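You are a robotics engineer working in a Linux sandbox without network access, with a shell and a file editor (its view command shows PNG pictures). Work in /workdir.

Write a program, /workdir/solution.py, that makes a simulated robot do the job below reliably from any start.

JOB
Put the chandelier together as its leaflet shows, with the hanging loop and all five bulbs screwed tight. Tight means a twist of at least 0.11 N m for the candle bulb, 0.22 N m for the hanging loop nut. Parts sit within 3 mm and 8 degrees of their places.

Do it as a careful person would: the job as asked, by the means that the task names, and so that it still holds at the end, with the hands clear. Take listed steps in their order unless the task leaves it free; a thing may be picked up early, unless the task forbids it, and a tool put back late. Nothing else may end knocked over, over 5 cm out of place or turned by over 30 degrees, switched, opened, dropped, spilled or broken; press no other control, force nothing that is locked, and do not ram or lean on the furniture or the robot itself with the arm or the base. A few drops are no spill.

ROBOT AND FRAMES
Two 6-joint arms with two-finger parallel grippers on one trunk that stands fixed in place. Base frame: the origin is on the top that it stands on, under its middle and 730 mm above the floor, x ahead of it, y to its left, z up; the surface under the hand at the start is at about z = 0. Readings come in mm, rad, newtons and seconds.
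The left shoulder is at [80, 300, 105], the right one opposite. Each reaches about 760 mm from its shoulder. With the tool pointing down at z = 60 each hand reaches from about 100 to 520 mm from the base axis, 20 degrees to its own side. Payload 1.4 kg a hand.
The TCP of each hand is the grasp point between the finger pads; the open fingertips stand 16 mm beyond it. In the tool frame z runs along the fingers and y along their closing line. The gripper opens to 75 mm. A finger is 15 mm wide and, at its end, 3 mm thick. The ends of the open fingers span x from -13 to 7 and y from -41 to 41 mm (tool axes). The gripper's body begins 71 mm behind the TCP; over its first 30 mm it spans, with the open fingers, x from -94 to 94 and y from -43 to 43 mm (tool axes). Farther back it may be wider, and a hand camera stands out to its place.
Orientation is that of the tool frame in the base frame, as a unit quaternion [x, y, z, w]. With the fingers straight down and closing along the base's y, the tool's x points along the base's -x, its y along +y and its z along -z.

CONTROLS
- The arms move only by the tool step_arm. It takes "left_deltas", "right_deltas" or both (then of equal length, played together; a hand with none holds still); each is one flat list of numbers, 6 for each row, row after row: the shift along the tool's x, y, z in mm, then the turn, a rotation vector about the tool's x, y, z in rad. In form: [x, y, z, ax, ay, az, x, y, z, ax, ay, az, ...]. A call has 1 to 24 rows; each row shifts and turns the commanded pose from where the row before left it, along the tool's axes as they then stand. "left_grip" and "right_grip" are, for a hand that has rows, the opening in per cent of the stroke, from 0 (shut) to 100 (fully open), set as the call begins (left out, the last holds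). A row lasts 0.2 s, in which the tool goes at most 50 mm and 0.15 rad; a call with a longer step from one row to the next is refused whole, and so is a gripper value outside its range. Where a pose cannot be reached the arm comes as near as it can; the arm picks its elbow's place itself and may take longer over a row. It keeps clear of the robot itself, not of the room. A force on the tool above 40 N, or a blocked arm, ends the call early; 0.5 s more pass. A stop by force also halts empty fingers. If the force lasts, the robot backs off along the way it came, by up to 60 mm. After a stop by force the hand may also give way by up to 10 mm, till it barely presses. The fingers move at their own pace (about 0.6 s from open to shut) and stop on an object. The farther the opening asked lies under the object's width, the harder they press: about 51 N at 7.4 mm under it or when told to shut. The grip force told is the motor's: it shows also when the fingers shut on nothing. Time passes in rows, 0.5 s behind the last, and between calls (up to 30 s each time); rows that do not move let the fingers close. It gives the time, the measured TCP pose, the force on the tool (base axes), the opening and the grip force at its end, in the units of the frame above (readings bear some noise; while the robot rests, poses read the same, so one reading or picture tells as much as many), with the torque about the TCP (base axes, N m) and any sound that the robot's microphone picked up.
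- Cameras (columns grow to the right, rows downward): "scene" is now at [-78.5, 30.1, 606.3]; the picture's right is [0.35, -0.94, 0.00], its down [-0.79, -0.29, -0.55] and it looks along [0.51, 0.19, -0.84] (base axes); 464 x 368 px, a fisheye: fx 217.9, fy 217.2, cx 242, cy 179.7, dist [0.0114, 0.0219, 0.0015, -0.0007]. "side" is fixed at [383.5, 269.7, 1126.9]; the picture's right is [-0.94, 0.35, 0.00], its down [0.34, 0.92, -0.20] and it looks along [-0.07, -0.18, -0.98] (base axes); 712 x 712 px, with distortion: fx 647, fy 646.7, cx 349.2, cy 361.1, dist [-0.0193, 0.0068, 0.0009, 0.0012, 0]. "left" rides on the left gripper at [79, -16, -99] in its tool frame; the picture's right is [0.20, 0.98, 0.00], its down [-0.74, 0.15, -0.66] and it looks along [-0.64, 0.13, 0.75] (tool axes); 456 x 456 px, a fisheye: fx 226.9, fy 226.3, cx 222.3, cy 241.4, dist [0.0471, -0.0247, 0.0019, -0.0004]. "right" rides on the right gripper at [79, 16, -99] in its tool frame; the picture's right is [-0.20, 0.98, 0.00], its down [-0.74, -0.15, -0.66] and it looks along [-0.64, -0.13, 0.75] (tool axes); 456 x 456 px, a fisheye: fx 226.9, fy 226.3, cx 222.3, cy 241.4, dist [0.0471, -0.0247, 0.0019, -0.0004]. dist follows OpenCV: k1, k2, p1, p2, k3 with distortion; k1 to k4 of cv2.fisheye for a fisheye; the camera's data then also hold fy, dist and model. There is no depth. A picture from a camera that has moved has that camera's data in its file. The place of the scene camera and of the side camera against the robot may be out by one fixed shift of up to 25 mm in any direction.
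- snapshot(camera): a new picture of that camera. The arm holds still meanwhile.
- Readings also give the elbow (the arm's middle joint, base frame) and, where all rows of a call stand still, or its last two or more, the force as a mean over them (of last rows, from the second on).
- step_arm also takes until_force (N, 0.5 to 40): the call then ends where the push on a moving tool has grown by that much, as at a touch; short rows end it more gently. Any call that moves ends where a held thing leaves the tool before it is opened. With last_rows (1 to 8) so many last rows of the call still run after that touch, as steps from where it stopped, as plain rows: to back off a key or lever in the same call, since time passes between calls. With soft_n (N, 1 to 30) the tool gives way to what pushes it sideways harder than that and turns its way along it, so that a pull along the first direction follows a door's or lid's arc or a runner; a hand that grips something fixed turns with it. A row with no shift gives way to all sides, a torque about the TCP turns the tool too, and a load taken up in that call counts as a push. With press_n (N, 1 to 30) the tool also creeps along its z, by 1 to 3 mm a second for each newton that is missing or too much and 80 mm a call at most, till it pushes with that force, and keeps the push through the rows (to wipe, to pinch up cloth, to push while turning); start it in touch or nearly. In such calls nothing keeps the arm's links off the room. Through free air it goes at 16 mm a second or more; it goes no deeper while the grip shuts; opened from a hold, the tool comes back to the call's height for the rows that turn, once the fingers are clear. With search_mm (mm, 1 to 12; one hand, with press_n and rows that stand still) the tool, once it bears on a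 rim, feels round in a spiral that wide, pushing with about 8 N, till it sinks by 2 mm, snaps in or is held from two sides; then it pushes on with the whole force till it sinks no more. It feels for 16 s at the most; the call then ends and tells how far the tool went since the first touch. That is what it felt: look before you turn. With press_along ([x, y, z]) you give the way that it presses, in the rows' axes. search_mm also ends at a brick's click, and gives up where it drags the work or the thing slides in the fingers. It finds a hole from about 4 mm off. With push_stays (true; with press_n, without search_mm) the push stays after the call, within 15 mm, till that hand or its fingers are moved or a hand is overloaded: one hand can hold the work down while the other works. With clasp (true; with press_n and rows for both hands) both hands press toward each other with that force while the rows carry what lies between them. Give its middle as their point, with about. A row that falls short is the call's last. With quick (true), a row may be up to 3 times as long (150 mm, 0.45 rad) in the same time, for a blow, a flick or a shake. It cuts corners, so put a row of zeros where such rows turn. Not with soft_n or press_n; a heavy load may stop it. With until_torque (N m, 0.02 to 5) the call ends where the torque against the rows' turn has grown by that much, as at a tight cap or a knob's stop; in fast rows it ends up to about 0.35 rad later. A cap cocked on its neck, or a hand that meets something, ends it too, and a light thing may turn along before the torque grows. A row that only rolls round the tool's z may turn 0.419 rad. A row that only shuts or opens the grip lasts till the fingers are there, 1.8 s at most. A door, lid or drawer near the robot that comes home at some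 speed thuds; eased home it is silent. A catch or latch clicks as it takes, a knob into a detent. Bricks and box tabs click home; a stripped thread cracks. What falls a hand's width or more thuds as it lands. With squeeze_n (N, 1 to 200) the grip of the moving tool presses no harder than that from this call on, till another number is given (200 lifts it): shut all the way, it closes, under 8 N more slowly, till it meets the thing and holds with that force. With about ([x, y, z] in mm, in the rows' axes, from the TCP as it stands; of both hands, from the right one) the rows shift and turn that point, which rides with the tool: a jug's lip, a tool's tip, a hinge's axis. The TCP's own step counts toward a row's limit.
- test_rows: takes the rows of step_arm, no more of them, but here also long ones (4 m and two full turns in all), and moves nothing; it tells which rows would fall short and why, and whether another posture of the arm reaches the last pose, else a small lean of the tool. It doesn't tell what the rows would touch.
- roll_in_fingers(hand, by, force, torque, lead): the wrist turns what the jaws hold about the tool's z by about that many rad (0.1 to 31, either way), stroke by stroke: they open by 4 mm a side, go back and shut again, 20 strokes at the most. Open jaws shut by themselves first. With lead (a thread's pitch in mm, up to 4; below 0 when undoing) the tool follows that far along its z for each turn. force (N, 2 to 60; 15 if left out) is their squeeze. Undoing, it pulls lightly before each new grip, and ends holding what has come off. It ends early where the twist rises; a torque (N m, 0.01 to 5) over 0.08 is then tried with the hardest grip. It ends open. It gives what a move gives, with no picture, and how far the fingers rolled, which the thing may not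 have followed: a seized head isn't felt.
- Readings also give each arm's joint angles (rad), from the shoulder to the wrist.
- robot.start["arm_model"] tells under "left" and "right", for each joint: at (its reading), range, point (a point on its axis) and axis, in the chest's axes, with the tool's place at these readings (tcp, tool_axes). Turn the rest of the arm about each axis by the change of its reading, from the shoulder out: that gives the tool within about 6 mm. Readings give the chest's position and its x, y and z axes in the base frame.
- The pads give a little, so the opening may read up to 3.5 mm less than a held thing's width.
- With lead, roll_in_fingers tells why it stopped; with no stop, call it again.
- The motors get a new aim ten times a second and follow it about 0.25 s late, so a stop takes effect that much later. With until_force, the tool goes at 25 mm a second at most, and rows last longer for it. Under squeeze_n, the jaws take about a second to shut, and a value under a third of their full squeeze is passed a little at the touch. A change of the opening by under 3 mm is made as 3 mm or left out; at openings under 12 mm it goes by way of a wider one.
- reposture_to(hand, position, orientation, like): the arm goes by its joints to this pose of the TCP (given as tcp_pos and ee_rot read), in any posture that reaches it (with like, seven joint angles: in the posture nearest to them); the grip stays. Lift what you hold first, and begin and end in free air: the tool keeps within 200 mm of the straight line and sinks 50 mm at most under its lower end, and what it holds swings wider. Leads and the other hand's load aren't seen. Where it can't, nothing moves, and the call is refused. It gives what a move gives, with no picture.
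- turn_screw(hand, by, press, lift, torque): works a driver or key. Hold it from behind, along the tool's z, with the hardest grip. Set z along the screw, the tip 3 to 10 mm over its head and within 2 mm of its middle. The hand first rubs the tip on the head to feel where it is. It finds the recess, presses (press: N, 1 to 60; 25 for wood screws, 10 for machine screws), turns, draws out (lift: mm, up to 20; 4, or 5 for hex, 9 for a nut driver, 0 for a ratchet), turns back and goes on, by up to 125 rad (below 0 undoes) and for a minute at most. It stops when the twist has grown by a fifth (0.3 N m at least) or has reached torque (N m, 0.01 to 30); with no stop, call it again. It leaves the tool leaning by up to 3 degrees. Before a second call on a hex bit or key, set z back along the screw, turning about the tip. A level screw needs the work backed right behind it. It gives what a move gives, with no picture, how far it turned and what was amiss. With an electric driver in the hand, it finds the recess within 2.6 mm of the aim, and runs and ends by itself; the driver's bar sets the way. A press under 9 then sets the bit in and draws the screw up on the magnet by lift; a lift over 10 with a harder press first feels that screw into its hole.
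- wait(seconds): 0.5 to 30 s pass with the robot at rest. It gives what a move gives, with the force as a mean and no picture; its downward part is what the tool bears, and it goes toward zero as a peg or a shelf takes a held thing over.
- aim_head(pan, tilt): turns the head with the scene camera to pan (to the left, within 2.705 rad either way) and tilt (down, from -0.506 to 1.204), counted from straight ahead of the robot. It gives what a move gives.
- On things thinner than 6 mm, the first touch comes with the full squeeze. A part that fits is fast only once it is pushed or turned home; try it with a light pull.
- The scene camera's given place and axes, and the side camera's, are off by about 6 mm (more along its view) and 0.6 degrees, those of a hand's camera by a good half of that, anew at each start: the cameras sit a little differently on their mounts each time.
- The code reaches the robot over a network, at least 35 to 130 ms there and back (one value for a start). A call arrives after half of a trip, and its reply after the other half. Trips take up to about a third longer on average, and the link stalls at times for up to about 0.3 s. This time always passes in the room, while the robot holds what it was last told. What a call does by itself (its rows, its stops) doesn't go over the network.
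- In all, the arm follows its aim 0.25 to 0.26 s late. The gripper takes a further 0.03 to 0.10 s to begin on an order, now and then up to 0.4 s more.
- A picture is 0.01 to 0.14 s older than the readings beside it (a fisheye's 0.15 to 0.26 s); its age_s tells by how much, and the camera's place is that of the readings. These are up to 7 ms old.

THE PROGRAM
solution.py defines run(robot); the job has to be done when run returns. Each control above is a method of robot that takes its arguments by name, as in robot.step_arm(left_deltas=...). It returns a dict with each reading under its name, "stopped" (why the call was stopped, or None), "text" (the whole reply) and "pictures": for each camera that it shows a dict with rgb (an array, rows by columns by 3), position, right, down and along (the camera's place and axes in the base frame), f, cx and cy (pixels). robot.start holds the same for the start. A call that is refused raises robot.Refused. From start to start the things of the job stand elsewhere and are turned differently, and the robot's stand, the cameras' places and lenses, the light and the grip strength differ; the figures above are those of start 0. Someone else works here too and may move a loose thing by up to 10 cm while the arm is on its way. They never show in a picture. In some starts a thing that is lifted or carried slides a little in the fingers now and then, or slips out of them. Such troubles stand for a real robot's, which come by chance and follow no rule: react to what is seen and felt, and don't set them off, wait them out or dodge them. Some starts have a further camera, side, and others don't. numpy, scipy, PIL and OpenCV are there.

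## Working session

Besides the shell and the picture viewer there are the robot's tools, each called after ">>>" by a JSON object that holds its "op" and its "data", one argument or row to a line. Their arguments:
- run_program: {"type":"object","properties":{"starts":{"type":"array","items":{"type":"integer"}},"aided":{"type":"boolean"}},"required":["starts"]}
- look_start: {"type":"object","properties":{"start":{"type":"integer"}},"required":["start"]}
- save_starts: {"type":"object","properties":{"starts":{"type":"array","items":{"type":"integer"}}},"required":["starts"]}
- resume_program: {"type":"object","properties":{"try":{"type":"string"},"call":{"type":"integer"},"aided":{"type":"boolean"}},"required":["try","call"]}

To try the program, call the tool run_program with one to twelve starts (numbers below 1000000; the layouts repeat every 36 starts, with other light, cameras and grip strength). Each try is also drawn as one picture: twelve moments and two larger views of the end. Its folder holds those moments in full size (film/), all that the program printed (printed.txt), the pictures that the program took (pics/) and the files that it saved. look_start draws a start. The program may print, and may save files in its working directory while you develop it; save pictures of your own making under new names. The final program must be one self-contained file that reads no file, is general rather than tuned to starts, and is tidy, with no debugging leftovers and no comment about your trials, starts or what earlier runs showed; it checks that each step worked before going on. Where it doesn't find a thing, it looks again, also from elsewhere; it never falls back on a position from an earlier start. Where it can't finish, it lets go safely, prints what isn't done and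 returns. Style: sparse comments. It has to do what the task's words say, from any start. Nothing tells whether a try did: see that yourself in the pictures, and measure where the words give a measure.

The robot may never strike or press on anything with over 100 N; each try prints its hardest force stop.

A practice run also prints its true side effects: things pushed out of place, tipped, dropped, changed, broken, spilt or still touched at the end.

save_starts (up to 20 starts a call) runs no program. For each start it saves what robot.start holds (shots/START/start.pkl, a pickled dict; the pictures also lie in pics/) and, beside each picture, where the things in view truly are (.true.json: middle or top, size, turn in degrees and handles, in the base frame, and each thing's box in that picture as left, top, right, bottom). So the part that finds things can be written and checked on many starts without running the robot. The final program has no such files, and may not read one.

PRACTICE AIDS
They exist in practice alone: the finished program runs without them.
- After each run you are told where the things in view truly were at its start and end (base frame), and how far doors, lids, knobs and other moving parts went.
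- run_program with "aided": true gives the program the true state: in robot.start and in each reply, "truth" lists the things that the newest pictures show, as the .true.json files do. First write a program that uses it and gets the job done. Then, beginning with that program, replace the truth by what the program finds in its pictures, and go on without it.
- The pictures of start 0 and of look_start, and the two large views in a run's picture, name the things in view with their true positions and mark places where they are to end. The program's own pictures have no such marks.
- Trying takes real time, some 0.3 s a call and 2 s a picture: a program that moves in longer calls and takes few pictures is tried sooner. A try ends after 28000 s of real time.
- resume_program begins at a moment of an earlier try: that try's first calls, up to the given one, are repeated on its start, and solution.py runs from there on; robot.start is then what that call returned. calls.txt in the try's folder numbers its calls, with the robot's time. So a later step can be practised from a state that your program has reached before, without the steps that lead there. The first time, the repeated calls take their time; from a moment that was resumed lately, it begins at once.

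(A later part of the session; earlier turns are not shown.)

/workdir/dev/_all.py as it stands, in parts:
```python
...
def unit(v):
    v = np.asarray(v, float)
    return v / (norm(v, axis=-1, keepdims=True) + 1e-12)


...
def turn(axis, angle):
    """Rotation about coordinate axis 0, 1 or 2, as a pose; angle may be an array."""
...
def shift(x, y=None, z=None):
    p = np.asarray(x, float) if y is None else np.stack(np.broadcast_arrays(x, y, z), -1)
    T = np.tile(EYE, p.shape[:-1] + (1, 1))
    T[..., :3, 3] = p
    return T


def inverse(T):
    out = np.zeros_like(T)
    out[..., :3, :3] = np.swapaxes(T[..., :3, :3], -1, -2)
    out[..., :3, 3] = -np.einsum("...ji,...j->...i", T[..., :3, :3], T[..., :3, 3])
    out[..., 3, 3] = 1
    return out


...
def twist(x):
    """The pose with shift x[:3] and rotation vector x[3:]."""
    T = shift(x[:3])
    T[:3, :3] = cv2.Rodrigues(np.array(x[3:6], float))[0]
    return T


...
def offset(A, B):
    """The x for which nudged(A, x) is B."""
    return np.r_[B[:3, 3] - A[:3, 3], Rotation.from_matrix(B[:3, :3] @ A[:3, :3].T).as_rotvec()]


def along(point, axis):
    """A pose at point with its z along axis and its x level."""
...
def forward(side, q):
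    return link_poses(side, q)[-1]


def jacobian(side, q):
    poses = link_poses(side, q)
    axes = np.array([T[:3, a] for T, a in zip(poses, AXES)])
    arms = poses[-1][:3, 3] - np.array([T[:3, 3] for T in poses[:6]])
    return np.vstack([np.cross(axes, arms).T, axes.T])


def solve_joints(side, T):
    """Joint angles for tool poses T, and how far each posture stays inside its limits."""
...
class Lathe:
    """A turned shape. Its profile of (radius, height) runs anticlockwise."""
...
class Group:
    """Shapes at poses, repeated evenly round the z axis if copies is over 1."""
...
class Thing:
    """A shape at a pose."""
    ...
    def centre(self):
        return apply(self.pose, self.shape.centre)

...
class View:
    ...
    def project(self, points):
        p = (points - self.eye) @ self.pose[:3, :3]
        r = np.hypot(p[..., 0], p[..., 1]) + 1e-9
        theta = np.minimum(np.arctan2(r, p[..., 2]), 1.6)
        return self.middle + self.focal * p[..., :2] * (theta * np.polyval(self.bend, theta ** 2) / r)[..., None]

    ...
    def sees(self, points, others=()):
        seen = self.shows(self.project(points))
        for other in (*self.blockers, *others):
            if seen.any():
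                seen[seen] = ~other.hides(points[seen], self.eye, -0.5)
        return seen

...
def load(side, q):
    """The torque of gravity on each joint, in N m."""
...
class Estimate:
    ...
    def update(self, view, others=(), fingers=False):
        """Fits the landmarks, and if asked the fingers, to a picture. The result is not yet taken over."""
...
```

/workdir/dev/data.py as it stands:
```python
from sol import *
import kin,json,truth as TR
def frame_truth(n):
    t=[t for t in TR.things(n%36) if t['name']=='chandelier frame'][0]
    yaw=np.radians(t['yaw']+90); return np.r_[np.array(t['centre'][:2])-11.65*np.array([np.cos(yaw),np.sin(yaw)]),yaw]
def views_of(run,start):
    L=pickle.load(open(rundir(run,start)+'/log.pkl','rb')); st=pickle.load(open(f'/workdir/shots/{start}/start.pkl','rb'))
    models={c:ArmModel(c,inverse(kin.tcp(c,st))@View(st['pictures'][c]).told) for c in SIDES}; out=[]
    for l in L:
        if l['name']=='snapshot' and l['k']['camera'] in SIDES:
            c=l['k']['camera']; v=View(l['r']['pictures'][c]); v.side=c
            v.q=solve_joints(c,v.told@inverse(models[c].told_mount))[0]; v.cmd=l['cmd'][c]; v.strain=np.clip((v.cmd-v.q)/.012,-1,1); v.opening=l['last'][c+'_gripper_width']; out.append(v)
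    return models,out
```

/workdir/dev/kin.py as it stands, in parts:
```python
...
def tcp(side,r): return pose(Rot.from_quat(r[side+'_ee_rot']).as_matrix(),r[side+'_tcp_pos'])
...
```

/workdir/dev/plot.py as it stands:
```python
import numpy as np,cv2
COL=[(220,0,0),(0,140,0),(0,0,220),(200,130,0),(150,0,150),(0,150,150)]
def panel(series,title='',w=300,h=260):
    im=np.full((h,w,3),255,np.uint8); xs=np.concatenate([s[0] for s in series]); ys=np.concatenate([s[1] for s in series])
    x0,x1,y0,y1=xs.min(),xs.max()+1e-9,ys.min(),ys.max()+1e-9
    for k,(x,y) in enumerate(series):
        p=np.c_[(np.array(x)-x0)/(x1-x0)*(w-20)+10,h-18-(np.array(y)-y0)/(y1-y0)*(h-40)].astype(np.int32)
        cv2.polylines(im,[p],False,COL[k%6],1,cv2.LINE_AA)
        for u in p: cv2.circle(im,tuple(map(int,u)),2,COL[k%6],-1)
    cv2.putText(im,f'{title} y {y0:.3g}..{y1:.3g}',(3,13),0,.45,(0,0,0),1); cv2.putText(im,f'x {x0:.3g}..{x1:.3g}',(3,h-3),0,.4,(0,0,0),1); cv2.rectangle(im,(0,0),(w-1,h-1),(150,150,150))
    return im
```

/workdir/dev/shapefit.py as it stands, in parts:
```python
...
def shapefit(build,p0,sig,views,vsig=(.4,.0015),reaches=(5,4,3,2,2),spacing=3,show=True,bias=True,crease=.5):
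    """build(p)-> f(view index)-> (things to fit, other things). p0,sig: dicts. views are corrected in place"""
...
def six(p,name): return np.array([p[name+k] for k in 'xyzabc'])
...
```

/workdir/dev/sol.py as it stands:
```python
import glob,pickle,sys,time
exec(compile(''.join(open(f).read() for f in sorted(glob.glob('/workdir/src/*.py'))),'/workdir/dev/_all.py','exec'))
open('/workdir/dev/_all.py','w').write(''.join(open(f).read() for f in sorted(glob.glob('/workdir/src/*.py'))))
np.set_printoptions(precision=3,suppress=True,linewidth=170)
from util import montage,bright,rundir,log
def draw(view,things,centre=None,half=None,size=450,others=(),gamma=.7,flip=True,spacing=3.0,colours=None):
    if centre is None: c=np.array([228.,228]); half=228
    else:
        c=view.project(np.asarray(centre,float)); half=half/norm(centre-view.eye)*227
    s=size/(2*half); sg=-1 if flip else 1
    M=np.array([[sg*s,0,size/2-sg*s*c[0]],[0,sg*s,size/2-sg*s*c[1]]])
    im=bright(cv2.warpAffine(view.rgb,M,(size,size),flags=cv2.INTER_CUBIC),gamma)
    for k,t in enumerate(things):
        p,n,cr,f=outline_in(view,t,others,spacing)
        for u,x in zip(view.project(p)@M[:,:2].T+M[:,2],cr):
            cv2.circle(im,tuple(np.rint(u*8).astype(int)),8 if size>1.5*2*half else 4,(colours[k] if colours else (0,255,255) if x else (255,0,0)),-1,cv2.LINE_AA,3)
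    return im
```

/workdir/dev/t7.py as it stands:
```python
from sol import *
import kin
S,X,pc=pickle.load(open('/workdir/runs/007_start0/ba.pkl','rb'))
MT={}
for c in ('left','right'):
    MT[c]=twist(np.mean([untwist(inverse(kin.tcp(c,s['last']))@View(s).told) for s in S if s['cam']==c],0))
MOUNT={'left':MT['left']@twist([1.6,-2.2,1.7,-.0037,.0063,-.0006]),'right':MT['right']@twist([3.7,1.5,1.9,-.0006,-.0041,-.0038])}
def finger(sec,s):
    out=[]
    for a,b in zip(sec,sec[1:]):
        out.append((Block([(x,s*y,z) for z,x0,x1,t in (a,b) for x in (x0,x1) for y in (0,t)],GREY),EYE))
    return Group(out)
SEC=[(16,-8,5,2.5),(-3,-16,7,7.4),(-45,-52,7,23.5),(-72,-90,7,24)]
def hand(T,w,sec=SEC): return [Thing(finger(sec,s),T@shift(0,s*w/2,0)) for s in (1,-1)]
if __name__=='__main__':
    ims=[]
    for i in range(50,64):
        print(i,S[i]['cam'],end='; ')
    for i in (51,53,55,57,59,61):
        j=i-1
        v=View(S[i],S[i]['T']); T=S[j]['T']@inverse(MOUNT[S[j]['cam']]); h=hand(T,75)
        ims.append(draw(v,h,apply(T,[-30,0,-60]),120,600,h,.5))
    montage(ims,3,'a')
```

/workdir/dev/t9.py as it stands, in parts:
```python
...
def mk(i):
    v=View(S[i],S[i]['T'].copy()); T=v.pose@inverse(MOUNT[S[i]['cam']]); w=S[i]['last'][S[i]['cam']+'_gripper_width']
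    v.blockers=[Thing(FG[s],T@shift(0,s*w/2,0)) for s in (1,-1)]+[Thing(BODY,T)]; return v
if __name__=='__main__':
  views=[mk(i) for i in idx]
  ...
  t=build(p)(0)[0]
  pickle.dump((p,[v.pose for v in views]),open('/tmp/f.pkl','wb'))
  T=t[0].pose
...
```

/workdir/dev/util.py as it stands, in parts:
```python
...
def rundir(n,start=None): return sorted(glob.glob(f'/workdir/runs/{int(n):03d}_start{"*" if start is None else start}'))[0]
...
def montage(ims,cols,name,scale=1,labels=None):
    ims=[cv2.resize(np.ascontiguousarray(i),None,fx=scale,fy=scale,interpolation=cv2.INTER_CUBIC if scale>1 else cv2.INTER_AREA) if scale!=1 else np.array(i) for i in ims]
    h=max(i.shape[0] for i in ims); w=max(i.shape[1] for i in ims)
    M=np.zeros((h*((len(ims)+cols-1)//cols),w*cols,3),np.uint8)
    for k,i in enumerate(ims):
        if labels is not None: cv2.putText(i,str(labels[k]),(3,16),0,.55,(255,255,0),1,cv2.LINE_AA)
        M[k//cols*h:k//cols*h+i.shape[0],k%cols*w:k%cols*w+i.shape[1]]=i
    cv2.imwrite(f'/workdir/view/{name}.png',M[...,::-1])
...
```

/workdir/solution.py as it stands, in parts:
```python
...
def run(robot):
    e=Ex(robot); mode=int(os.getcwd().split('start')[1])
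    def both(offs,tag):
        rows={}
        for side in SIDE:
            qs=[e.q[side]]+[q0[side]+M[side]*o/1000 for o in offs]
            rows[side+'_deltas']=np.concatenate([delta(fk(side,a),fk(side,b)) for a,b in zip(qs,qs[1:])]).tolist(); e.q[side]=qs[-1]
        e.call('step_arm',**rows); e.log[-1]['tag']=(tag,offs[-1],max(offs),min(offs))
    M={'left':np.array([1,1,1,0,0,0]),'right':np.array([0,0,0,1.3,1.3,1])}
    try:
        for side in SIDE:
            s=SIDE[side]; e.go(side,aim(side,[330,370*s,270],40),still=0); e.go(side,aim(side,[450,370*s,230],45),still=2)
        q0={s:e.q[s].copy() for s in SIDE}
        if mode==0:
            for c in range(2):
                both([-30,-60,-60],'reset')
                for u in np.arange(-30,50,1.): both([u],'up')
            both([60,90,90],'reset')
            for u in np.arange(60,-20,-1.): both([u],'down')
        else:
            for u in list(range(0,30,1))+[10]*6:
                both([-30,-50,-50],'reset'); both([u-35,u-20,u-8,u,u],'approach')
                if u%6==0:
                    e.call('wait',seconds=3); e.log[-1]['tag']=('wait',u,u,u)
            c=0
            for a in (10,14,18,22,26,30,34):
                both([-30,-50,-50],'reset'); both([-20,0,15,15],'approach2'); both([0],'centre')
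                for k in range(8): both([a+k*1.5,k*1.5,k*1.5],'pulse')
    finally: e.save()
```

>>> {"op": "run_program", "data": {
  "starts": [0,36]
}}

```text
start 0: the program crashed; ended at 71 s after 88 calls; force stops 0; side effects: none; picture: runs/009_start0/film.png
truly, at the start (base frame, mm): chandelier frame middle [397.0, 90.0, 115.0], turned -90.0 degrees; brass drip cup middle [485.0, 465.0, 27.0], turned -90.0 degrees; candle sleeve middle [201.0, 173.0, 40.0], turned 144.0 degrees; brass drip cup middle [485.0, 380.0, 27.0], turned -90.0 degrees; candle sleeve middle [227.0, 80.0, 40.0], turned -51.0 degrees; brass drip cup middle [485.0, 295.0, 27.0], turned -90.0 degrees; candle sleeve middle [196.0, 335.0, 40.0], turned 12.0 degrees; brass drip cup middle [400.0, 465.0, 27.0], turned -90.0 degrees; candle sleeve middle [310.0, 383.0, 40.0], turned -50.0 degrees; brass drip cup middle [400.0, 380.0, 27.0], turned -90.0 degrees; candle sleeve middle [274.0, 260.0, 40.0], turned -63.0 degrees; brass column foot middle [164.0, -73.0, 8.0], turned -172.0 degrees; wooden column vase middle [376.0, -356.0, 25.0], turned 25.0 degrees; green column ball middle [523.0, -361.0, 17.0], turned 171.0 degrees; brass column neck middle [233.0, -347.0, 8.0], turned 150.0 degrees; candle bulb middle [162.0, -235.0, 17.0], turned 127.0 degrees
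truly, at the end (base frame, mm): chandelier frame middle [397.0, 90.0, 115.0], turned -90.0 degrees; brass drip cup middle [485.0, 465.0, 27.0], turned -90.0 degrees; candle sleeve middle [201.0, 173.0, 40.0], turned 144.0 degrees; brass drip cup middle [485.0, 380.0, 27.0], turned -90.0 degrees; candle sleeve middle [227.0, 80.0, 40.0], turned -51.0 degrees; brass drip cup middle [485.0, 295.0, 27.0], turned -90.0 degrees; candle sleeve middle [196.0, 335.0, 40.0], turned 12.0 degrees; brass drip cup middle [400.0, 465.0, 27.0], turned -90.0 degrees; candle sleeve middle [310.0, 383.0, 40.0], turned -50.0 degrees; brass drip cup middle [400.0, 380.0, 27.0], turned -90.0 degrees; candle sleeve middle [274.0, 260.0, 40.0], turned -63.0 degrees; brass column foot middle [164.0, -73.0, 8.0], turned -172.0 degrees; wooden column vase middle [376.0, -356.0, 25.0], turned 25.0 degrees; green column ball middle [523.0, -361.0, 17.0], turned 171.0 degrees; brass column neck middle [233.0, -347.0, 8.0], turned 150.0 degrees; candle bulb middle [162.0, -235.0, 17.0], turned 127.0 degrees
Traceback (most recent call last):
  File "solution.py", line 18, in run
    both([-30,-60,-60],'reset')
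    ~~~~^^^^^^^^^^^^^^^^^^^^^^^
  File "solution.py", line 10, in both
    e.call('step_arm',**rows); e.log[-1]['tag']=(tag,offs[-1],max(offs),min(offs))
    ~~~~~~^^^^^^^^^^^^^^^^^^^
  File "/workdir/dev/ex.py", line 13, in call
    r=getattr(s.r,name)(**k); s.n+=1
Refused: row 1 steps farther than a row can; nothing moved

start 36: the program crashed; ended at 108 s after 72 calls; force stops 0; side effects: none; picture: runs/009_start36/film.png
truly, at the start (base frame, mm): chandelier frame middle [397.0, 90.0, 115.0], turned -90.0 degrees; brass drip cup middle [485.0, 465.0, 27.0], turned -90.0 degrees; candle sleeve middle [201.0, 173.0, 40.0], turned 144.0 degrees; brass drip cup middle [485.0, 380.0, 27.0], turned -90.0 degrees; candle sleeve middle [227.0, 80.0, 40.0], turned -51.0 degrees; brass drip cup middle [485.0, 295.0, 27.0], turned -90.0 degrees; candle sleeve middle [196.0, 335.0, 40.0], turned 12.0 degrees; brass drip cup middle [400.0, 465.0, 27.0], turned -90.0 degrees; candle sleeve middle [310.0, 383.0, 40.0], turned -50.0 degrees; brass drip cup middle [400.0, 380.0, 27.0], turned -90.0 degrees; candle sleeve middle [274.0, 260.0, 40.0], turned -63.0 degrees; brass column foot middle [164.0, -73.0, 8.0], turned -172.0 degrees; wooden column vase middle [376.0, -356.0, 25.0], turned 25.0 degrees; green column ball middle [523.0, -361.0, 17.0], turned 171.0 degrees; brass column neck middle [233.0, -347.0, 8.0], turned 150.0 degrees; candle bulb middle [162.0, -235.0, 17.0], turned 127.0 degrees
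truly, at the end (base frame, mm): chandelier frame middle [397.0, 90.0, 115.0], turned -90.0 degrees; brass drip cup middle [485.0, 465.0, 27.0], turned -90.0 degrees; candle sleeve middle [201.0, 173.0, 40.0], turned 144.0 degrees; brass drip cup middle [485.0, 380.0, 27.0], turned -90.0 degrees; candle sleeve middle [227.0, 80.0, 40.0], turned -51.0 degrees; brass drip cup middle [485.0, 295.0, 27.0], turned -90.0 degrees; candle sleeve middle [196.0, 335.0, 40.0], turned 12.0 degrees; brass drip cup middle [400.0, 465.0, 27.0], turned -90.0 degrees; candle sleeve middle [310.0, 383.0, 40.0], turned -50.0 degrees; brass drip cup middle [400.0, 380.0, 27.0], turned -90.0 degrees; candle sleeve middle [274.0, 260.0, 40.0], turned -63.0 degrees; brass column foot middle [164.0, -73.0, 8.0], turned -172.0 degrees; wooden column vase middle [376.0, -356.0, 25.0], turned 25.0 degrees; green column ball middle [523.0, -361.0, 17.0], turned 171.0 degrees; brass column neck middle [233.0, -347.0, 8.0], turned 150.0 degrees; candle bulb middle [162.0, -235.0, 17.0], turned 127.0 degrees
Traceback (most recent call last):
  File "solution.py", line 24, in run
    both([-30,-50,-50],'reset'); both([u-35,u-20,u-8,u,u],'approach')
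    ~~~~^^^^^^^^^^^^^^^^^^^^^^^
  File "solution.py", line 10, in both
    e.call('step_arm',**rows); e.log[-1]['tag']=(tag,offs[-1],max(offs),min(offs))
    ~~~~~~^^^^^^^^^^^^^^^^^^^
  File "/workdir/dev/ex.py", line 13, in call
    r=getattr(s.r,name)(**k); s.n+=1
Refused: row 1 steps farther than a row can; nothing moved
```

```bash
cd /workdir/dev; cat > t12.py <<'E'
from data import *
from plot import panel
ims=[]
def get(start):
    L=[l for l in pickle.load(open(rundir(9,start)+'/log.pkl','rb')) if 'tag' in l]; out={}
    for side,js in (('left',[0,1,2]),('right',[3,4,5])):
        C=np.array([l['cmd'][side] for l in L]); Q=np.array([solve_joints(side,kin.tcp(side,l['r']))[0] for l in L]); qm=np.median(Q,0); rest=[j for j in range(6) if j not in js]
        for l,q in zip(L,Q):
            d=offset(forward(side,q*0+qm),kin.tcp(side,l['r'])); x=qm.copy()
            for _ in range(3):
                W=np.r_[[10]*3,[500]*3]; x[js]+=np.linalg.lstsq(jacobian(side,x)[:,js]*W[:,None],offset(forward(side,x),kin.tcp(side,l['r']))*W,rcond=None)[0]
            q[:]=x
        q0=C[0]-np.array([1,1,1,1.3,1.3,1])*L[0]['tag'][1]/1000
        for j in js: out[j]=((C[:,j]-q0[j])*1000,(Q[:,j]-q0[j])*1000)
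    return out,np.array([l['tag'][0] for l in L])
o,tag=get(0)
for j in range(6):
    c,q=o[j]; up=np.flatnonzero(tag=='up'); dn=tag=='down'
    ims.append(panel([(c[up[:80]],q[up[:80]]),(c[up[80:]],q[up[80:]]),(c[dn],q[dn])],f'j{j+1}',h=330))
for j in range(6):
    c,q=o[j]; up=np.flatnonzero(tag=='up'); dn=tag=='down'
    ims.append(panel([(q[k],(c-q)[k]) for k in (up[:80],up[80:],dn)],f'e(q) j{j+1}',h=330))
o,tag=get(36)
for j in range(6):
    c,q=o[j]; a=np.flatnonzero(tag=='approach'); w=tag=='wait'
    ims.append(panel([(c[a[:30]],q[a[:30]]),(c[a[30:]],q[a[30:]]),(c[w],q[w])],f'approach j{j+1}',h=330))
for j in range(6):
    c,q=o[j]; a=np.flatnonzero(tag=='centre')
    ims.append(panel([(np.arange(9),q[k:k+9]) for k in a],f'pulse j{j+1}',h=330))
montage(ims,6,'a')
E
python3 t12.py
```

```text
Traceback (most recent call last):
  File "/workdir/dev/t12.py", line 29, in <module>
    ims.append(panel([(np.arange(9),q[k:k+9]) for k in a],f'pulse j{j+1}',h=330))
               ~~~~~^^^^^^^^^^^^^^^^^^^^^^^^^^^^^^^^^^^^^^^^^^^^^^^^^^^^^^^^^^^^
  File "/workdir/dev/plot.py", line 4, in panel
    im=np.full((h,w,3),255,np.uint8); xs=np.concatenate([s[0] for s in series]); ys=np.concatenate([s[1] for s in series])
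                                         ~~~~~~~~~~~~~~^^^^^^^^^^^^^^^^^^^^^^^^
ValueError: need at least one array to concatenate
```

View /workdir/view/a.png

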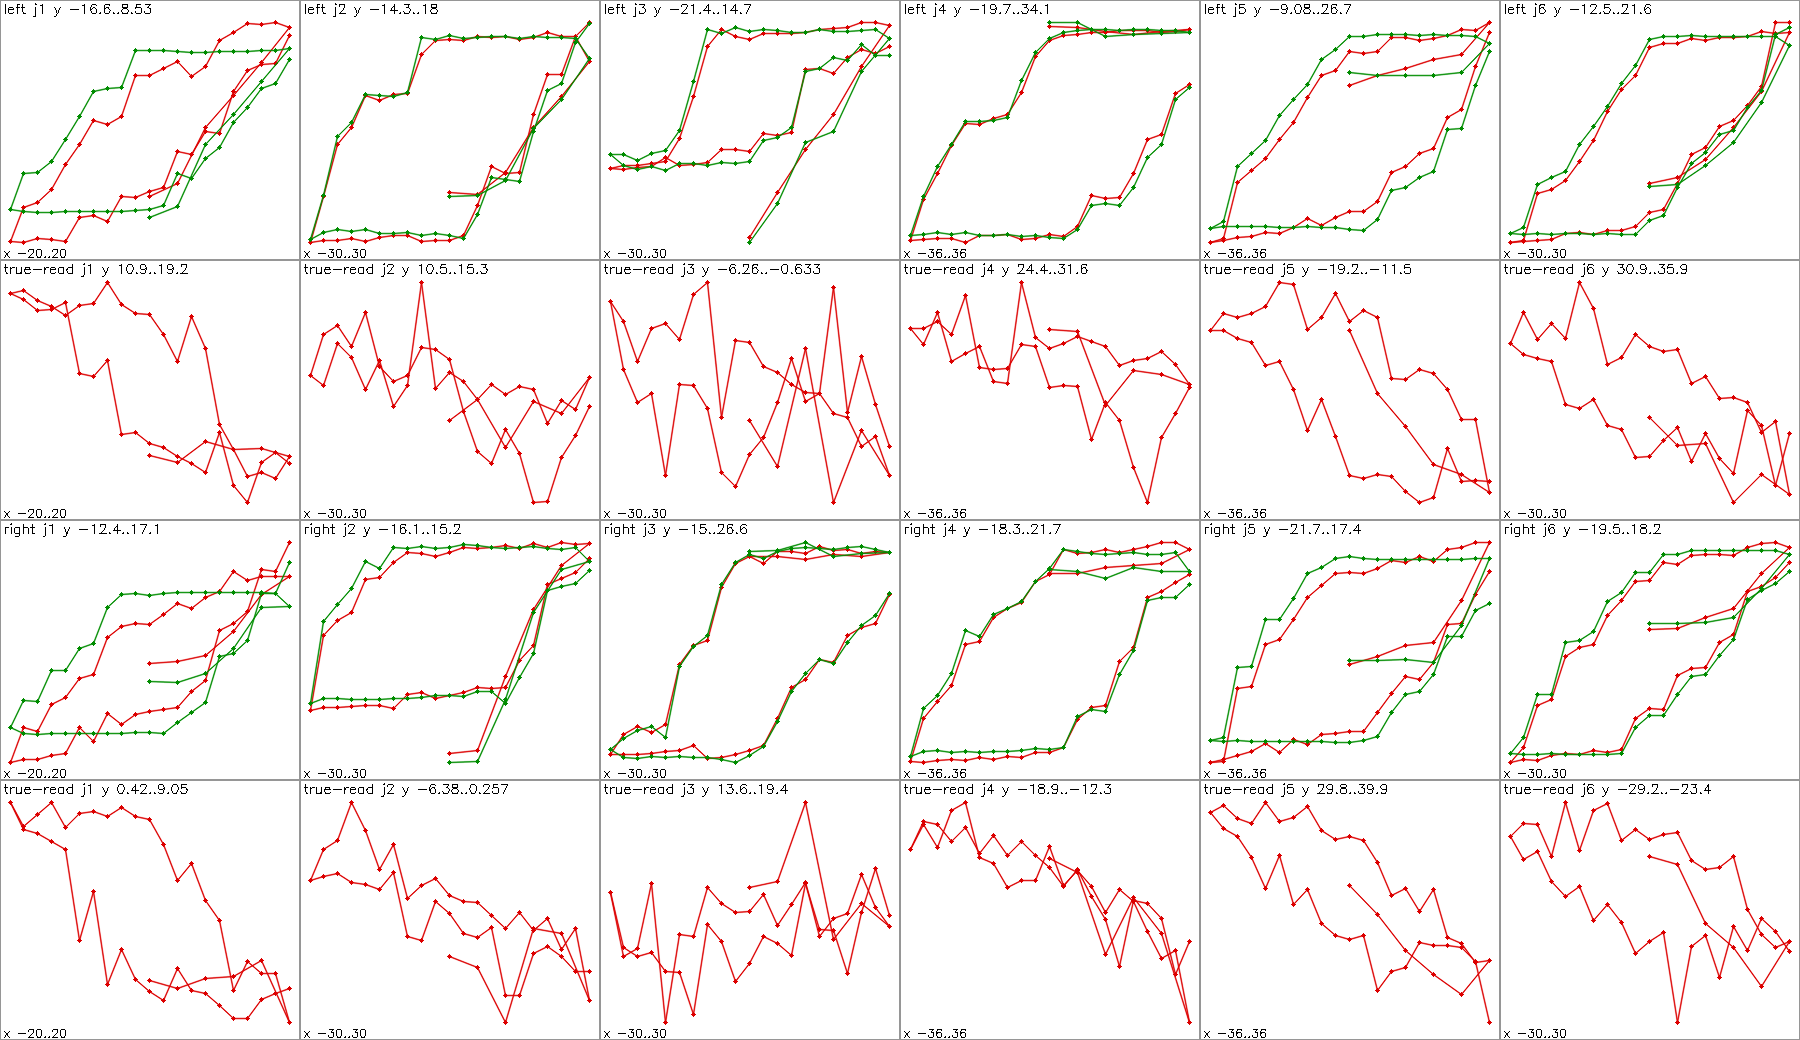

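```bash
cd /workdir; python3 - <<'E'
s=open('solution.py').read()
s=s.replace("        rows={}\n","        rows={}\n        if tag=='reset': offs=list(np.linspace(now[0],offs[-1],5)[1:])+offs[-1:]\n        now[0]=offs[-1]\n").replace("    def both","    now=[0]\n    def both")
s=s.replace("if mode==0:","if 1:").replace("        else:\n","        if 1:\n")
open('solution.py','w').write(s)
E
sed -i 's/rundir(9,start)/rundir(10,0)/' dev/t12.py
```

```text
(no output)
```

>>> {"op": "run_program", "data": {
  "starts": [0]
}}

```text
start 0: the program ran to its end; ended at 419 s after 403 calls; force stops 0; side effects: none; picture: runs/010_start0/film.png
truly, at the start (base frame, mm): chandelier frame middle [397.0, 90.0, 115.0], turned -90.0 degrees; brass drip cup middle [485.0, 465.0, 27.0], turned -90.0 degrees; candle sleeve middle [201.0, 173.0, 40.0], turned 144.0 degrees; brass drip cup middle [485.0, 380.0, 27.0], turned -90.0 degrees; candle sleeve middle [227.0, 80.0, 40.0], turned -51.0 degrees; brass drip cup middle [485.0, 295.0, 27.0], turned -90.0 degrees; candle sleeve middle [196.0, 335.0, 40.0], turned 12.0 degrees; brass drip cup middle [400.0, 465.0, 27.0], turned -90.0 degrees; candle sleeve middle [310.0, 383.0, 40.0], turned -50.0 degrees; brass drip cup middle [400.0, 380.0, 27.0], turned -90.0 degrees; candle sleeve middle [274.0, 260.0, 40.0], turned -63.0 degrees; brass column foot middle [164.0, -73.0, 8.0], turned -172.0 degrees; wooden column vase middle [376.0, -356.0, 25.0], turned 25.0 degrees; green column ball middle [523.0, -361.0, 17.0], turned 171.0 degrees; brass column neck middle [233.0, -347.0, 8.0], turned 150.0 degrees; candle bulb middle [162.0, -235.0, 17.0], turned 127.0 degrees
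truly, at the end (base frame, mm): chandelier frame middle [397.0, 90.0, 115.0], turned -90.0 degrees; brass drip cup middle [485.0, 465.0, 27.0], turned -90.0 degrees; candle sleeve middle [201.0, 173.0, 40.0], turned 144.0 degrees; brass drip cup middle [485.0, 380.0, 27.0], turned -90.0 degrees; candle sleeve middle [227.0, 80.0, 40.0], turned -51.0 degrees; brass drip cup middle [485.0, 295.0, 27.0], turned -90.0 degrees; candle sleeve middle [196.0, 335.0, 40.0], turned 12.0 degrees; brass drip cup middle [400.0, 465.0, 27.0], turned -90.0 degrees; candle sleeve middle [310.0, 383.0, 40.0], turned -50.0 degrees; brass drip cup middle [400.0, 380.0, 27.0], turned -90.0 degrees; candle sleeve middle [274.0, 260.0, 40.0], turned -63.0 degrees; brass column foot middle [164.0, -73.0, 8.0], turned -172.0 degrees; wooden column vase middle [376.0, -356.0, 25.0], turned 25.0 degrees; green column ball middle [523.0, -361.0, 17.0], turned 171.0 degrees; brass column neck middle [233.0, -347.0, 8.0], turned 150.0 degrees; candle bulb middle [162.0, -235.0, 17.0], turned 127.0 degrees
```

```bash
cd /workdir/dev; python3 t12.py
```

```text
(no output)
```

View /workdir/view/a.png

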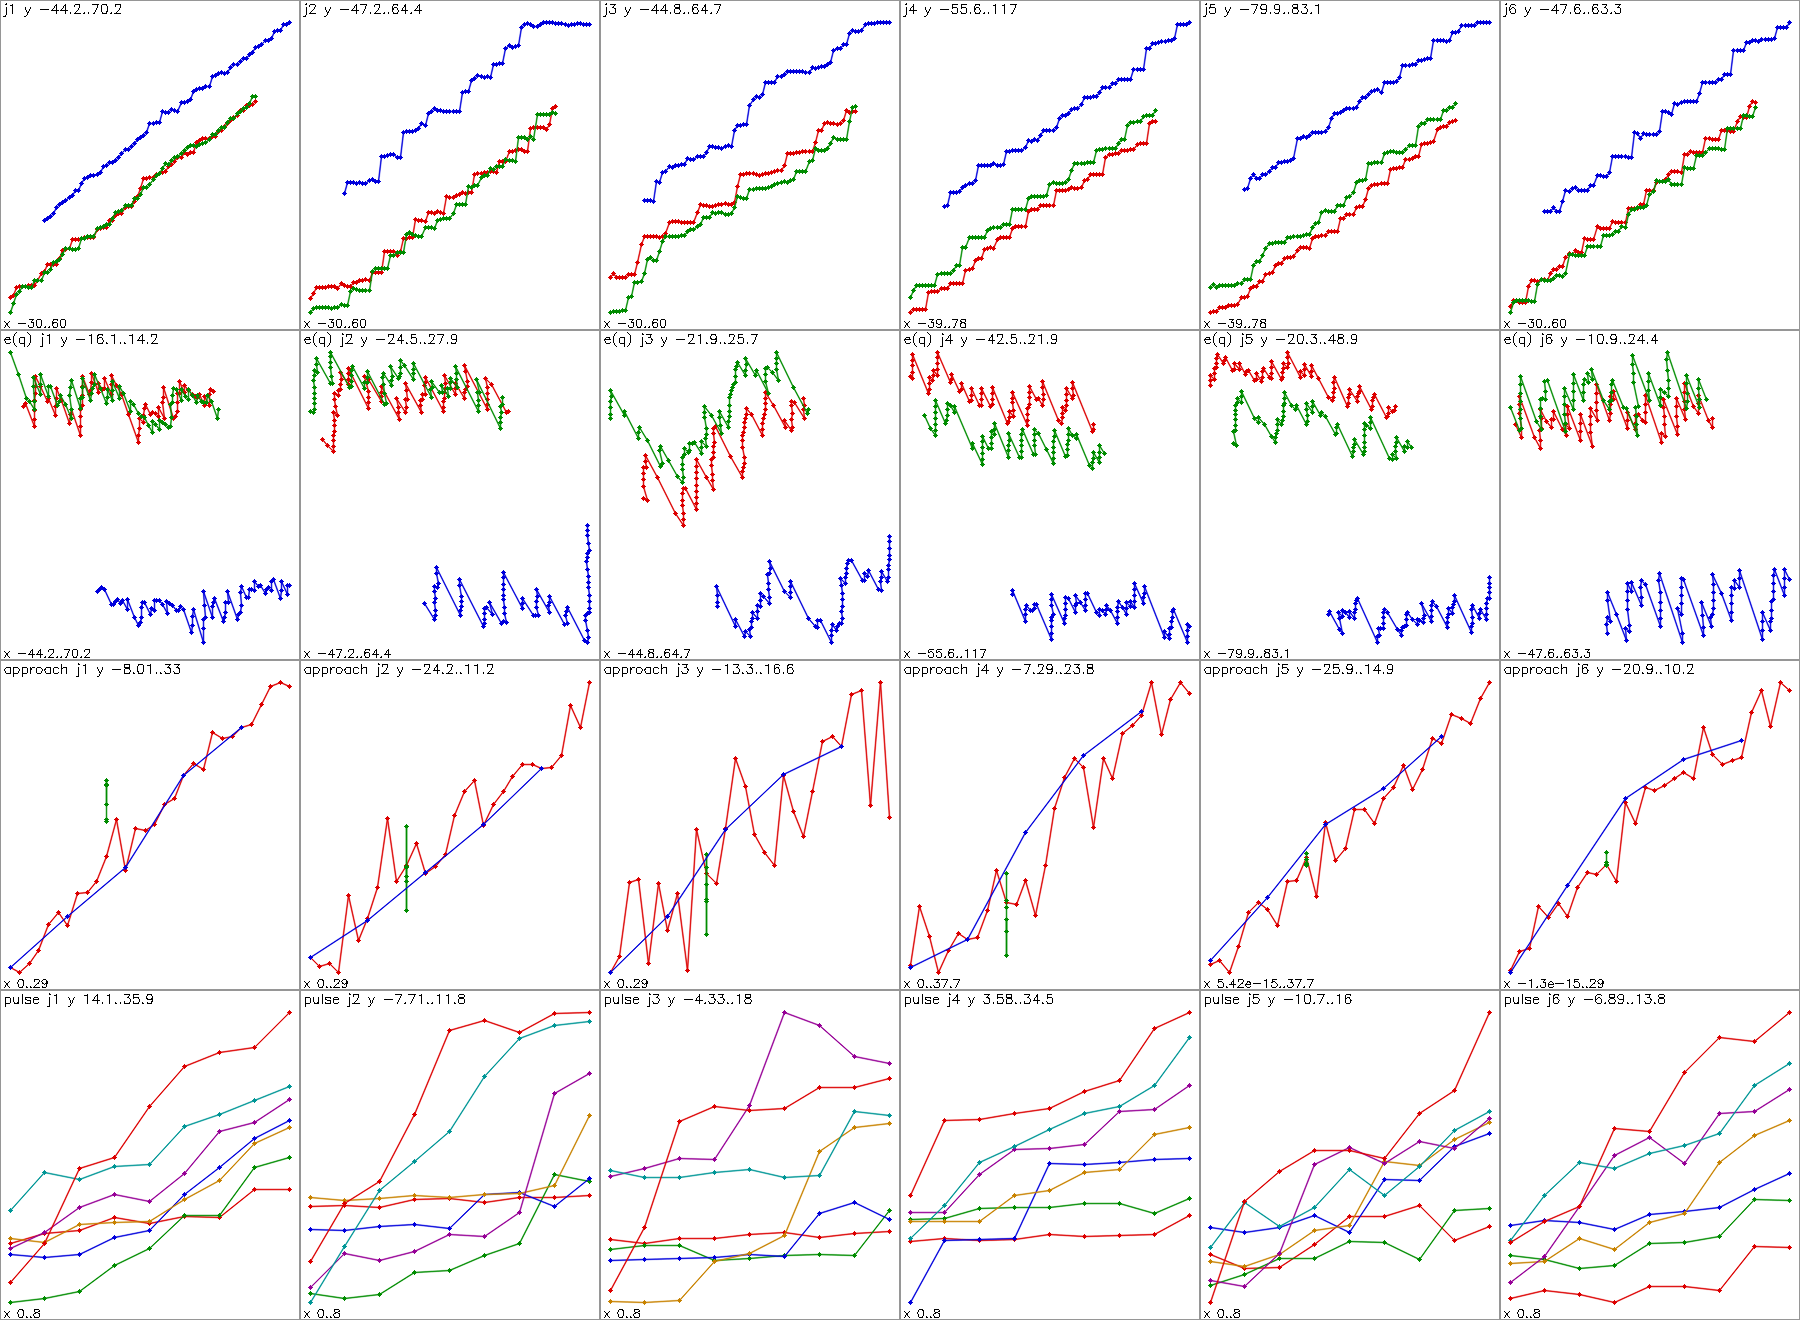

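```bash
cd /workdir
cd dev; cat > t13.py <<'E'
from t9 import *
p,_=pickle.load(open('/tmp/f.pkl','rb'))
# world of run 7's BA -> true world, by the frame
G=shift(385.3,90,12)@inverse(twist(six(p,'f'))); sc=122/p['span']
def true_view(i):
    v=mk(i); T=G@v.pose; T[:3,3]=(T[:3,3]-[385.3,90,12])*sc+[385.3,90,12]; D=T@inverse(v.pose); v.pose=T
    for b in v.blockers: b.pose=D@b.pose
    return v
def mosaic(V,z,box=(40,760,-520,620),res=.7,best=5):
    xs=np.arange(box[1],box[0],-res); ys=np.arange(box[3],box[2],-res); P=np.stack(np.broadcast_arrays(xs[:,None],ys[None,:],z),-1).astype(float)
    C=[];W=[]
    for v in V:
        coarse=P[::8,::8]; seen=v.sees(coarse.reshape(-1,3)).reshape(coarse.shape[:2]); d=norm(coarse-v.eye,axis=-1)
        w=cv2.erode((seen*((v.eye[2]-z)/d)**3/d).astype(np.float32),np.ones((3,3)))
        W.append(cv2.resize(w,P.shape[1::-1])); C.append(cv2.remap(v.rgb,v.project(P).astype(np.float32),None,cv2.INTER_LINEAR))
    W=np.array(W); k=np.argsort(-W,0)[:best]; im=np.median(np.take_along_axis(np.array(C),k[...,None],0),0).astype(np.uint8)
    for x in range(-1000,1000,50):
        for y in range(-1000,1000,50): cv2.circle(im,(int((box[3]-y)/res),int((box[1]-x)/res)),2 if x%100==0==y%100 else 1,(255,0,0),-1)
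        if x%100==0: cv2.putText(im,str(x),(0,int((box[1]-x)/res)+5),0,.5,(0,0,255),1); cv2.putText(im,str(x),(int((box[3]-x)/res)-12,12),0,.5,(0,0,255),1)
    return im
if __name__=='__main__':
    V=[true_view(i) for i in list(range(64,154,3))+[9,10,11,12,26,27,28,31,34,37,38,41,42]]
    montage([mosaic(V,12.,best=3)],1,'a')
E
python3 t13.py
```

```text
(no output)
```

View /workdir/view/a.png

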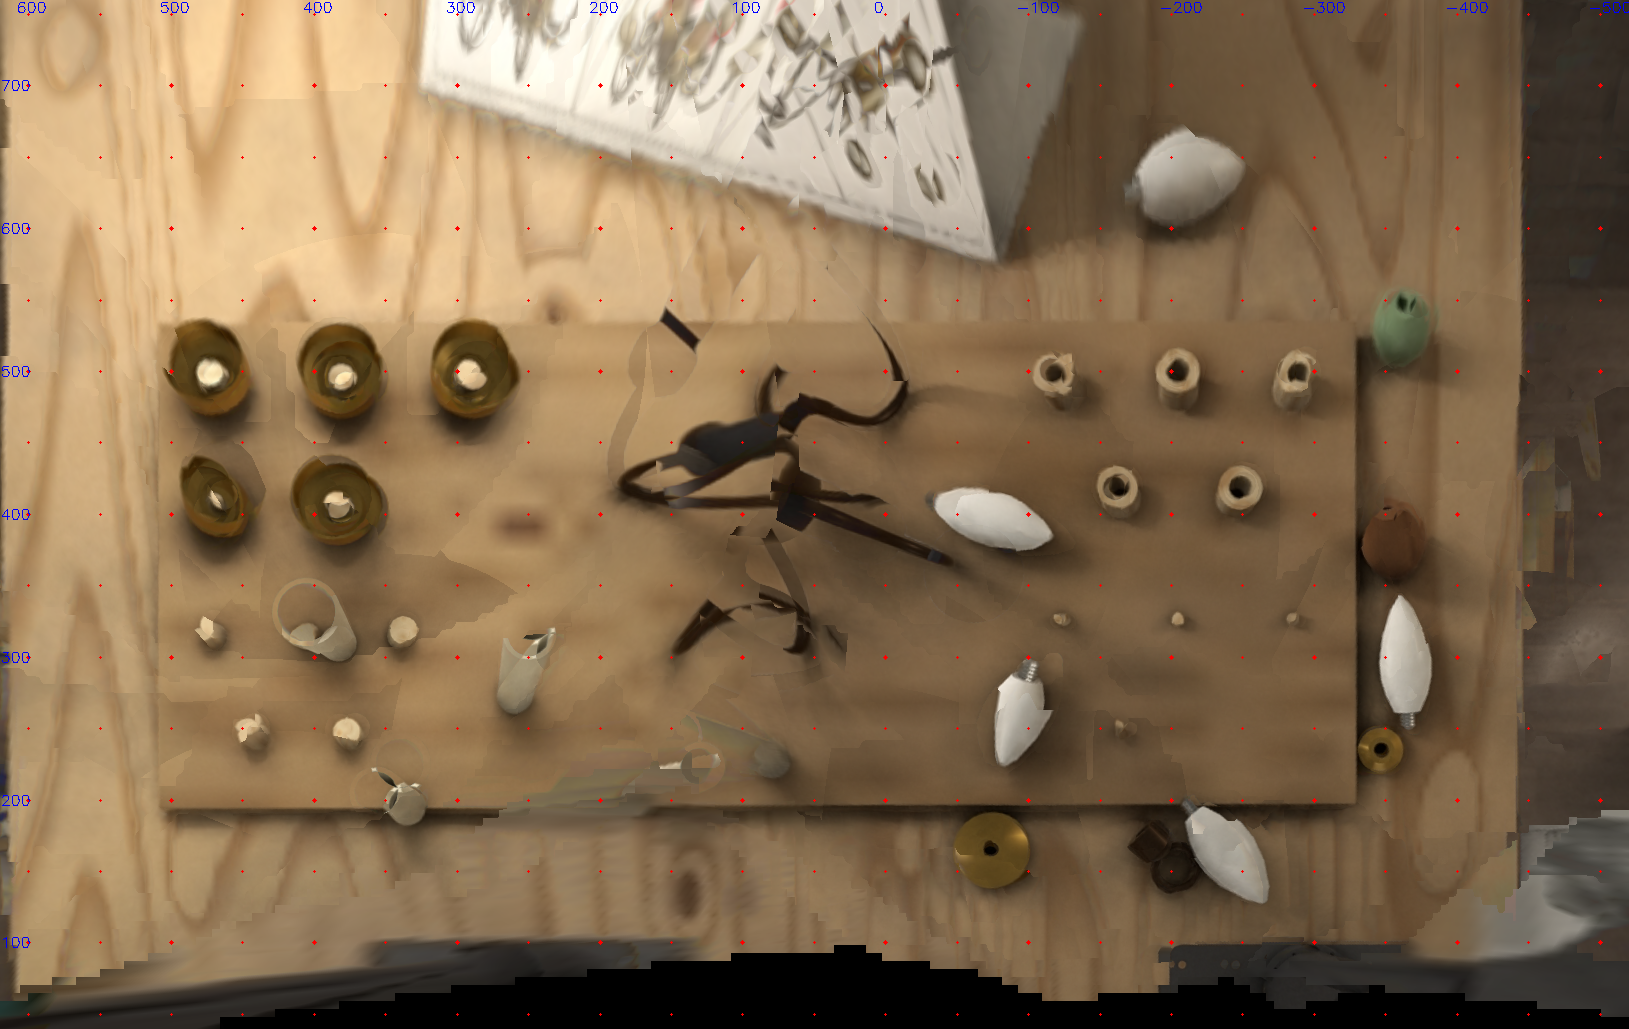

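```bash
cd /workdir/dev; cat > t14.py <<'E'
from t13 import *
from functools import lru_cache
import shapefit as SF
COLOURS[:]=[0,0,0,9,9,9]
idx=list(range(64,154,4))+[7,8,9,10,11,12,25,26,27,28,29,30,31,32,33,34,35,36,37,38,39,40,41,42,43]
V=[true_view(i) for i in idx]
for v in V: v.blockers.append(Thing(FRAME,shift(385.3,90,12)))
@lru_cache(None)
def L(prof,f): return Lathe(list(prof),f)
@lru_cache(None)
def Gr(*m): return Group([(s,shift(0,0,z)@turn(0,a)) for s,z,a in m])
@lru_cache(None)
def slab(x,y): return box((-x,-y,-12),(x,y,0),PLY)
p={};sig={'*':1.5}
def addpose(name,T,s=(3,.05)):
    P0[name]=T
    for k,v in zip('xyzab',[s[0]]*3+[s[1]]*2): p[name+'.'+k]=0; sig[name+'.'+k]=v
P0={}
def pose(p,name): return P0[name]@twist([p[name+'.'+k] for k in 'xyzab']+[p.get(name+'.c',0)])
def lying(b,t,z): b=np.r_[b,z]; return along(b,np.r_[t,z]-b)
addpose('board',shift(365,90,12),(1.5,.001)); p['board.c']=0; sig['board.c']=.005
addpose('foot',shift(164,-73,0),(2,.002)); addpose('neck',shift(233,-347,0),(2,.002)); addpose('vase',shift(376,-356,0),(2,.002)); addpose('ball',shift(523,-361,0),(2,.02))
SL=[(196,335),(201,173),(227,80),(274,260),(310,383)]; CU=[(400,380),(400,465),(485,295),(485,380),(485,465)]
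for i,c in enumerate(SL): addpose(f's{i}',shift(*c,12),(2,.002))
for i,c in enumerate(CU): addpose(f'c{i}',shift(*c,20),(1.5,.002))
addpose('bC',lying((252,-364),(340,-359),17)); addpose('bD',lying((197,-209),(127,-262),17)); addpose('bB',lying((288,-101),(205,-80),29))
addpose('loop',lying((178,-177),(152,-205),12)@turn(2,0),(5,.2)); p['loop.c']=0; sig['loop.c']=.3
p.update(bx=170,by=420,hr=13,hi=6.5,hz=16,pr=9.5,pz=16,qr=4,qz=12,cr=9.5,cz=24,er=14,
 fh=5.8,fz1=7,fr2=18,fz2=12,fr3=8,fz=16, nh=5.8,nz1=7,nr2=12,nz2=11,nr3=8,nz=15, vh=6,vr0=14,vr1=22,vz1=13,vr2=20.5,vr3=16.5,vr4=12, gh=6,gr=19,
 ch=10.8,cr0=14,cz1=5,ci=24.5,cz2=7,cr3=14,cz3=2,sr=12.2,si=10.6,
 b0=3.5,b1=5,b2=7.5,bz=10,b3=10.5,b4=14,b5=16.5,b6=17.5,b7=16.7,b8=14,b9=10,b10=5.5,b11=2,bl=89, lr=12,lz=18,lh=4.5,lR=15.8,lt=2.6,lc=35)
def shapes(p):
    g=lambda *a:tuple(a)
    zb=np.sqrt(max(p['gr']**2-17**2,1)); A=np.arcsin(17/p['gr'])
    return dict(
 foot=L(g((p['fh'],0),(27,0),(27,p['fz1']),(p['fr2'],p['fz2']),(p['fr3'],p['fz']),(p['fh'],p['fz'])),BRASS),
 neck=L(g((p['nh'],0),(16,0),(16,p['nz1']),(p['nr2'],p['nz2']),(p['nr3'],p['nz']),(p['nh'],p['nz'])),BRASS),
 vase=L(g((p['vh'],0),(p['vr0'],0),(p['vr1'],p['vz1']),(p['vr2'],24),(p['vr3'],37),(p['vr4'],50),(p['vh'],50)),WALNUT),
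 ball=L(g((p['gh'],0),*[(p['gr']*np.cos(a),17+p['gr']*np.sin(a)) for a in np.linspace(-A,A,11)],(p['gh'],34)),GREEN),
 cup=L(g((p['ch'],0),(p['cr0'],0),(26,p['cz1']),(26,14),(p['ci'],14),(p['ci'],p['cz2']),(p['cr3'],p['cz3']),(p['ch'],p['cz3'])),BRASS),
 sleeve=L(g((p['si'],0),(p['sr'],0),(p['sr'],56),(p['si'],56)),CREAM),
 bulb=Gr((L(g((0,0),(p['b0'],0),(p['b1'],1.5),(p['b1'],p['bz']),(0,p['bz'])),STEEL),0,0),(L(g((0,p['bz']),(p['b2'],p['bz']),(p['b3'],15),(p['b4'],24),(p['b5'],34),(p['b6'],44),(p['b7'],54),(p['b8'],64),(p['b9'],74),(p['b10'],83),(p['b11'],p['bl']),(0,p['bl'])),GLASS),0,0)),
 loop=Gr((L(g((p['lh'],0),(p['lr'],0),(p['lr'],p['lz']),(0,p['lz']),(0,14),(p['lh'],14)),BRONZE),0,0),(L(g(*[(p['lR']+p['lt']*np.cos(a),p['lt']*np.sin(a)) for a in np.arange(10)*np.pi/5]),BRONZE),p['lc'],np.pi/2)),
 holder=L(g((p['hi'],0),(p['hr'],0),(p['hr'],p['hz']),(p['hi'],p['hz'])),PINE),peg=L(g((0,0),(p['pr'],0),(p['pr'],p['pz']),(0,p['pz'])),PINE),
 pin=L(g((0,0),(p['qr'],0),(p['qr'],p['qz']),(0,p['qz'])),PINE),cpeg=L(g((0,0),(p['er'],0),(p['er'],8),(p['cr'],8),(p['cr'],p['cz']),(0,p['cz'])),PINE))
J=dict(holder=[(120,-210),(120,-290),(120,-370),(45,-250),(45,-330)],peg=[(-55,245),(-55,310),(-55,375),(-125,277.5),(-125,342.5)],pin=[(-45,-210),(-45,-290),(-45,-370),(-125,-250)],cpeg=[(x-365,y-90) for x,y in CU])
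for k in ('holder','peg','pin'):
    for i in range(len(J[k])):
        for a in 'xy': p[f'{k}{i}{a}']=0; sig[f'{k}{i}{a}']=3
def build(p):
    s=shapes(p); B=pose(p,'board')
    T=[Thing(slab(p['bx'],p['by']),B)]+[Thing(s[k],pose(p,k)) for k in ('foot','neck','vase','ball','loop')]+[Thing(s['sleeve'],pose(p,f's{i}')) for i in range(5)]+[Thing(s['cup'],pose(p,f'c{i}')) for i in range(5)]+[Thing(s['bulb'],pose(p,k)) for k in('bB','bC','bD')]
    T+=[Thing(s[k],B@shift(c[0]+p.get(f'{k}{i}x',0),c[1]+p.get(f'{k}{i}y',0),0)) for k in J for i,c in enumerate(J[k])]
    return lambda i:(T,[])
if __name__=='__main__':
    q=shapefit(build,p,sig,V,(.7,.002),reaches=(6,4,3,2,2),spacing=3,bias=False,show=False,crease=1)
    print(', '.join(f'{k}={v:.1f}' for k,v in q.items() if '.' not in k)); print(pose(q,'board')[:3,3],[pose(q,k)[:3,3].round(1).tolist() for k in ('foot','neck','vase','ball','c0','c3','s3','s4','bC')])
    pickle.dump((q,[v.pose for v in V]),open('/tmp/p.pkl','wb'))
E
time python3 t14.py
cat > t15.py <<'E'
from t14 import *
q,PS=pickle.load(open('/tmp/p.pkl','rb'))
for v,T in zip(V,PS): v.pose=T
T=build(q)(0)[0]; ims=[]
for k,h in ((1,36),(2,24),(3,36),(4,28),(5,38),(10,38),(11,36),(17,52),(20,24),(25,24),(30,16)):
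    t=T[k]; c=sorted([v for v in V if v.sees(t.centre[None]+[[0,0,0],[10,0,0],[-10,0,0],[0,10,0],[0,-10,0]]).all()],key=lambda v:norm(v.eye-t.centre))
    for v in ([c[0],min(c[1:4],key=lambda v:unit(v.eye-t.centre)[2])] if k<19 else c[:1]): ims.append(draw(v,[t],t.centre,h,370,T,.6,spacing=4))
montage(ims,5,'a')
E
python3 t15.py
```

```text
bx=168.9, by=419.5, hr=12.3, hi=8.5, hz=16.4, pr=9.4, pz=15.5, qr=1.4, qz=11.6, cr=7.6, cz=22.6, er=12.9, fh=5.3, fz1=8.9, fr2=18.4, fz2=13.1, fr3=8.1, fz=16.3, nh=5.2, nz1=8.5, nr2=12.5, nz2=11.9, nr3=8.7, nz=14.9, vh=5.3, vr0=15.3, vr1=21.9, vz1=13.7, vr2=20.5, vr3=15.9, vr4=10.9, gh=5.8, gr=19.3, ch=10.8, cr0=13.6, cz1=4.7, ci=25.3, cz2=5.2, cr3=14.0, cz3=2.7, sr=12.6, si=10.8, b0=4.0, b1=5.2, b2=8.9, bz=10.7, b3=11.1, b4=14.8, b5=16.9, b6=17.5, b7=16.2, b8=13.9, b9=9.9, b10=4.9, b11=1.6, bl=86.6, lr=12.9, lz=17.8, lh=5.1, lR=16.2, lt=2.3, lc=35.7, holder0x=-0.5, holder0y=-3.8, holder1x=-2.4, holder1y=-0.3, holder2x=0.2, holder2y=-3.7, holder3x=-3.4, holder3y=-0.9, holder4x=-2.6, holder4y=-0.3, peg0x=0.3, peg0y=1.4, peg1x=1.2, peg1y=1.9, peg2x=2.2, peg2y=3.1, peg3x=0.0, peg3y=-0.1, peg4x=1.4, peg4y=5.4, pin0x=1.4, pin0y=-1.1, pin1x=0.7, pin1y=-0.9, pin2x=1.1, pin2y=-1.0, pin3x=0.8, pin3y=-2.4
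[366.399  90.73   11.708] [[165.6, -72.9, 0.1], [234.7, -346.5, 0.5], [377.4, -355.5, 0.4], [524.3, -360.4, 0.1], [400.9, 380.5, 19.7], [486.2, 380.4, 19.8], [274.0, 259.8, 12.0], [310.0, 383.4, 12.2], [251.7, -366.3, 7.7]]
real	0m51.720s
user	0m51.467s
sys	0m0.682s
```

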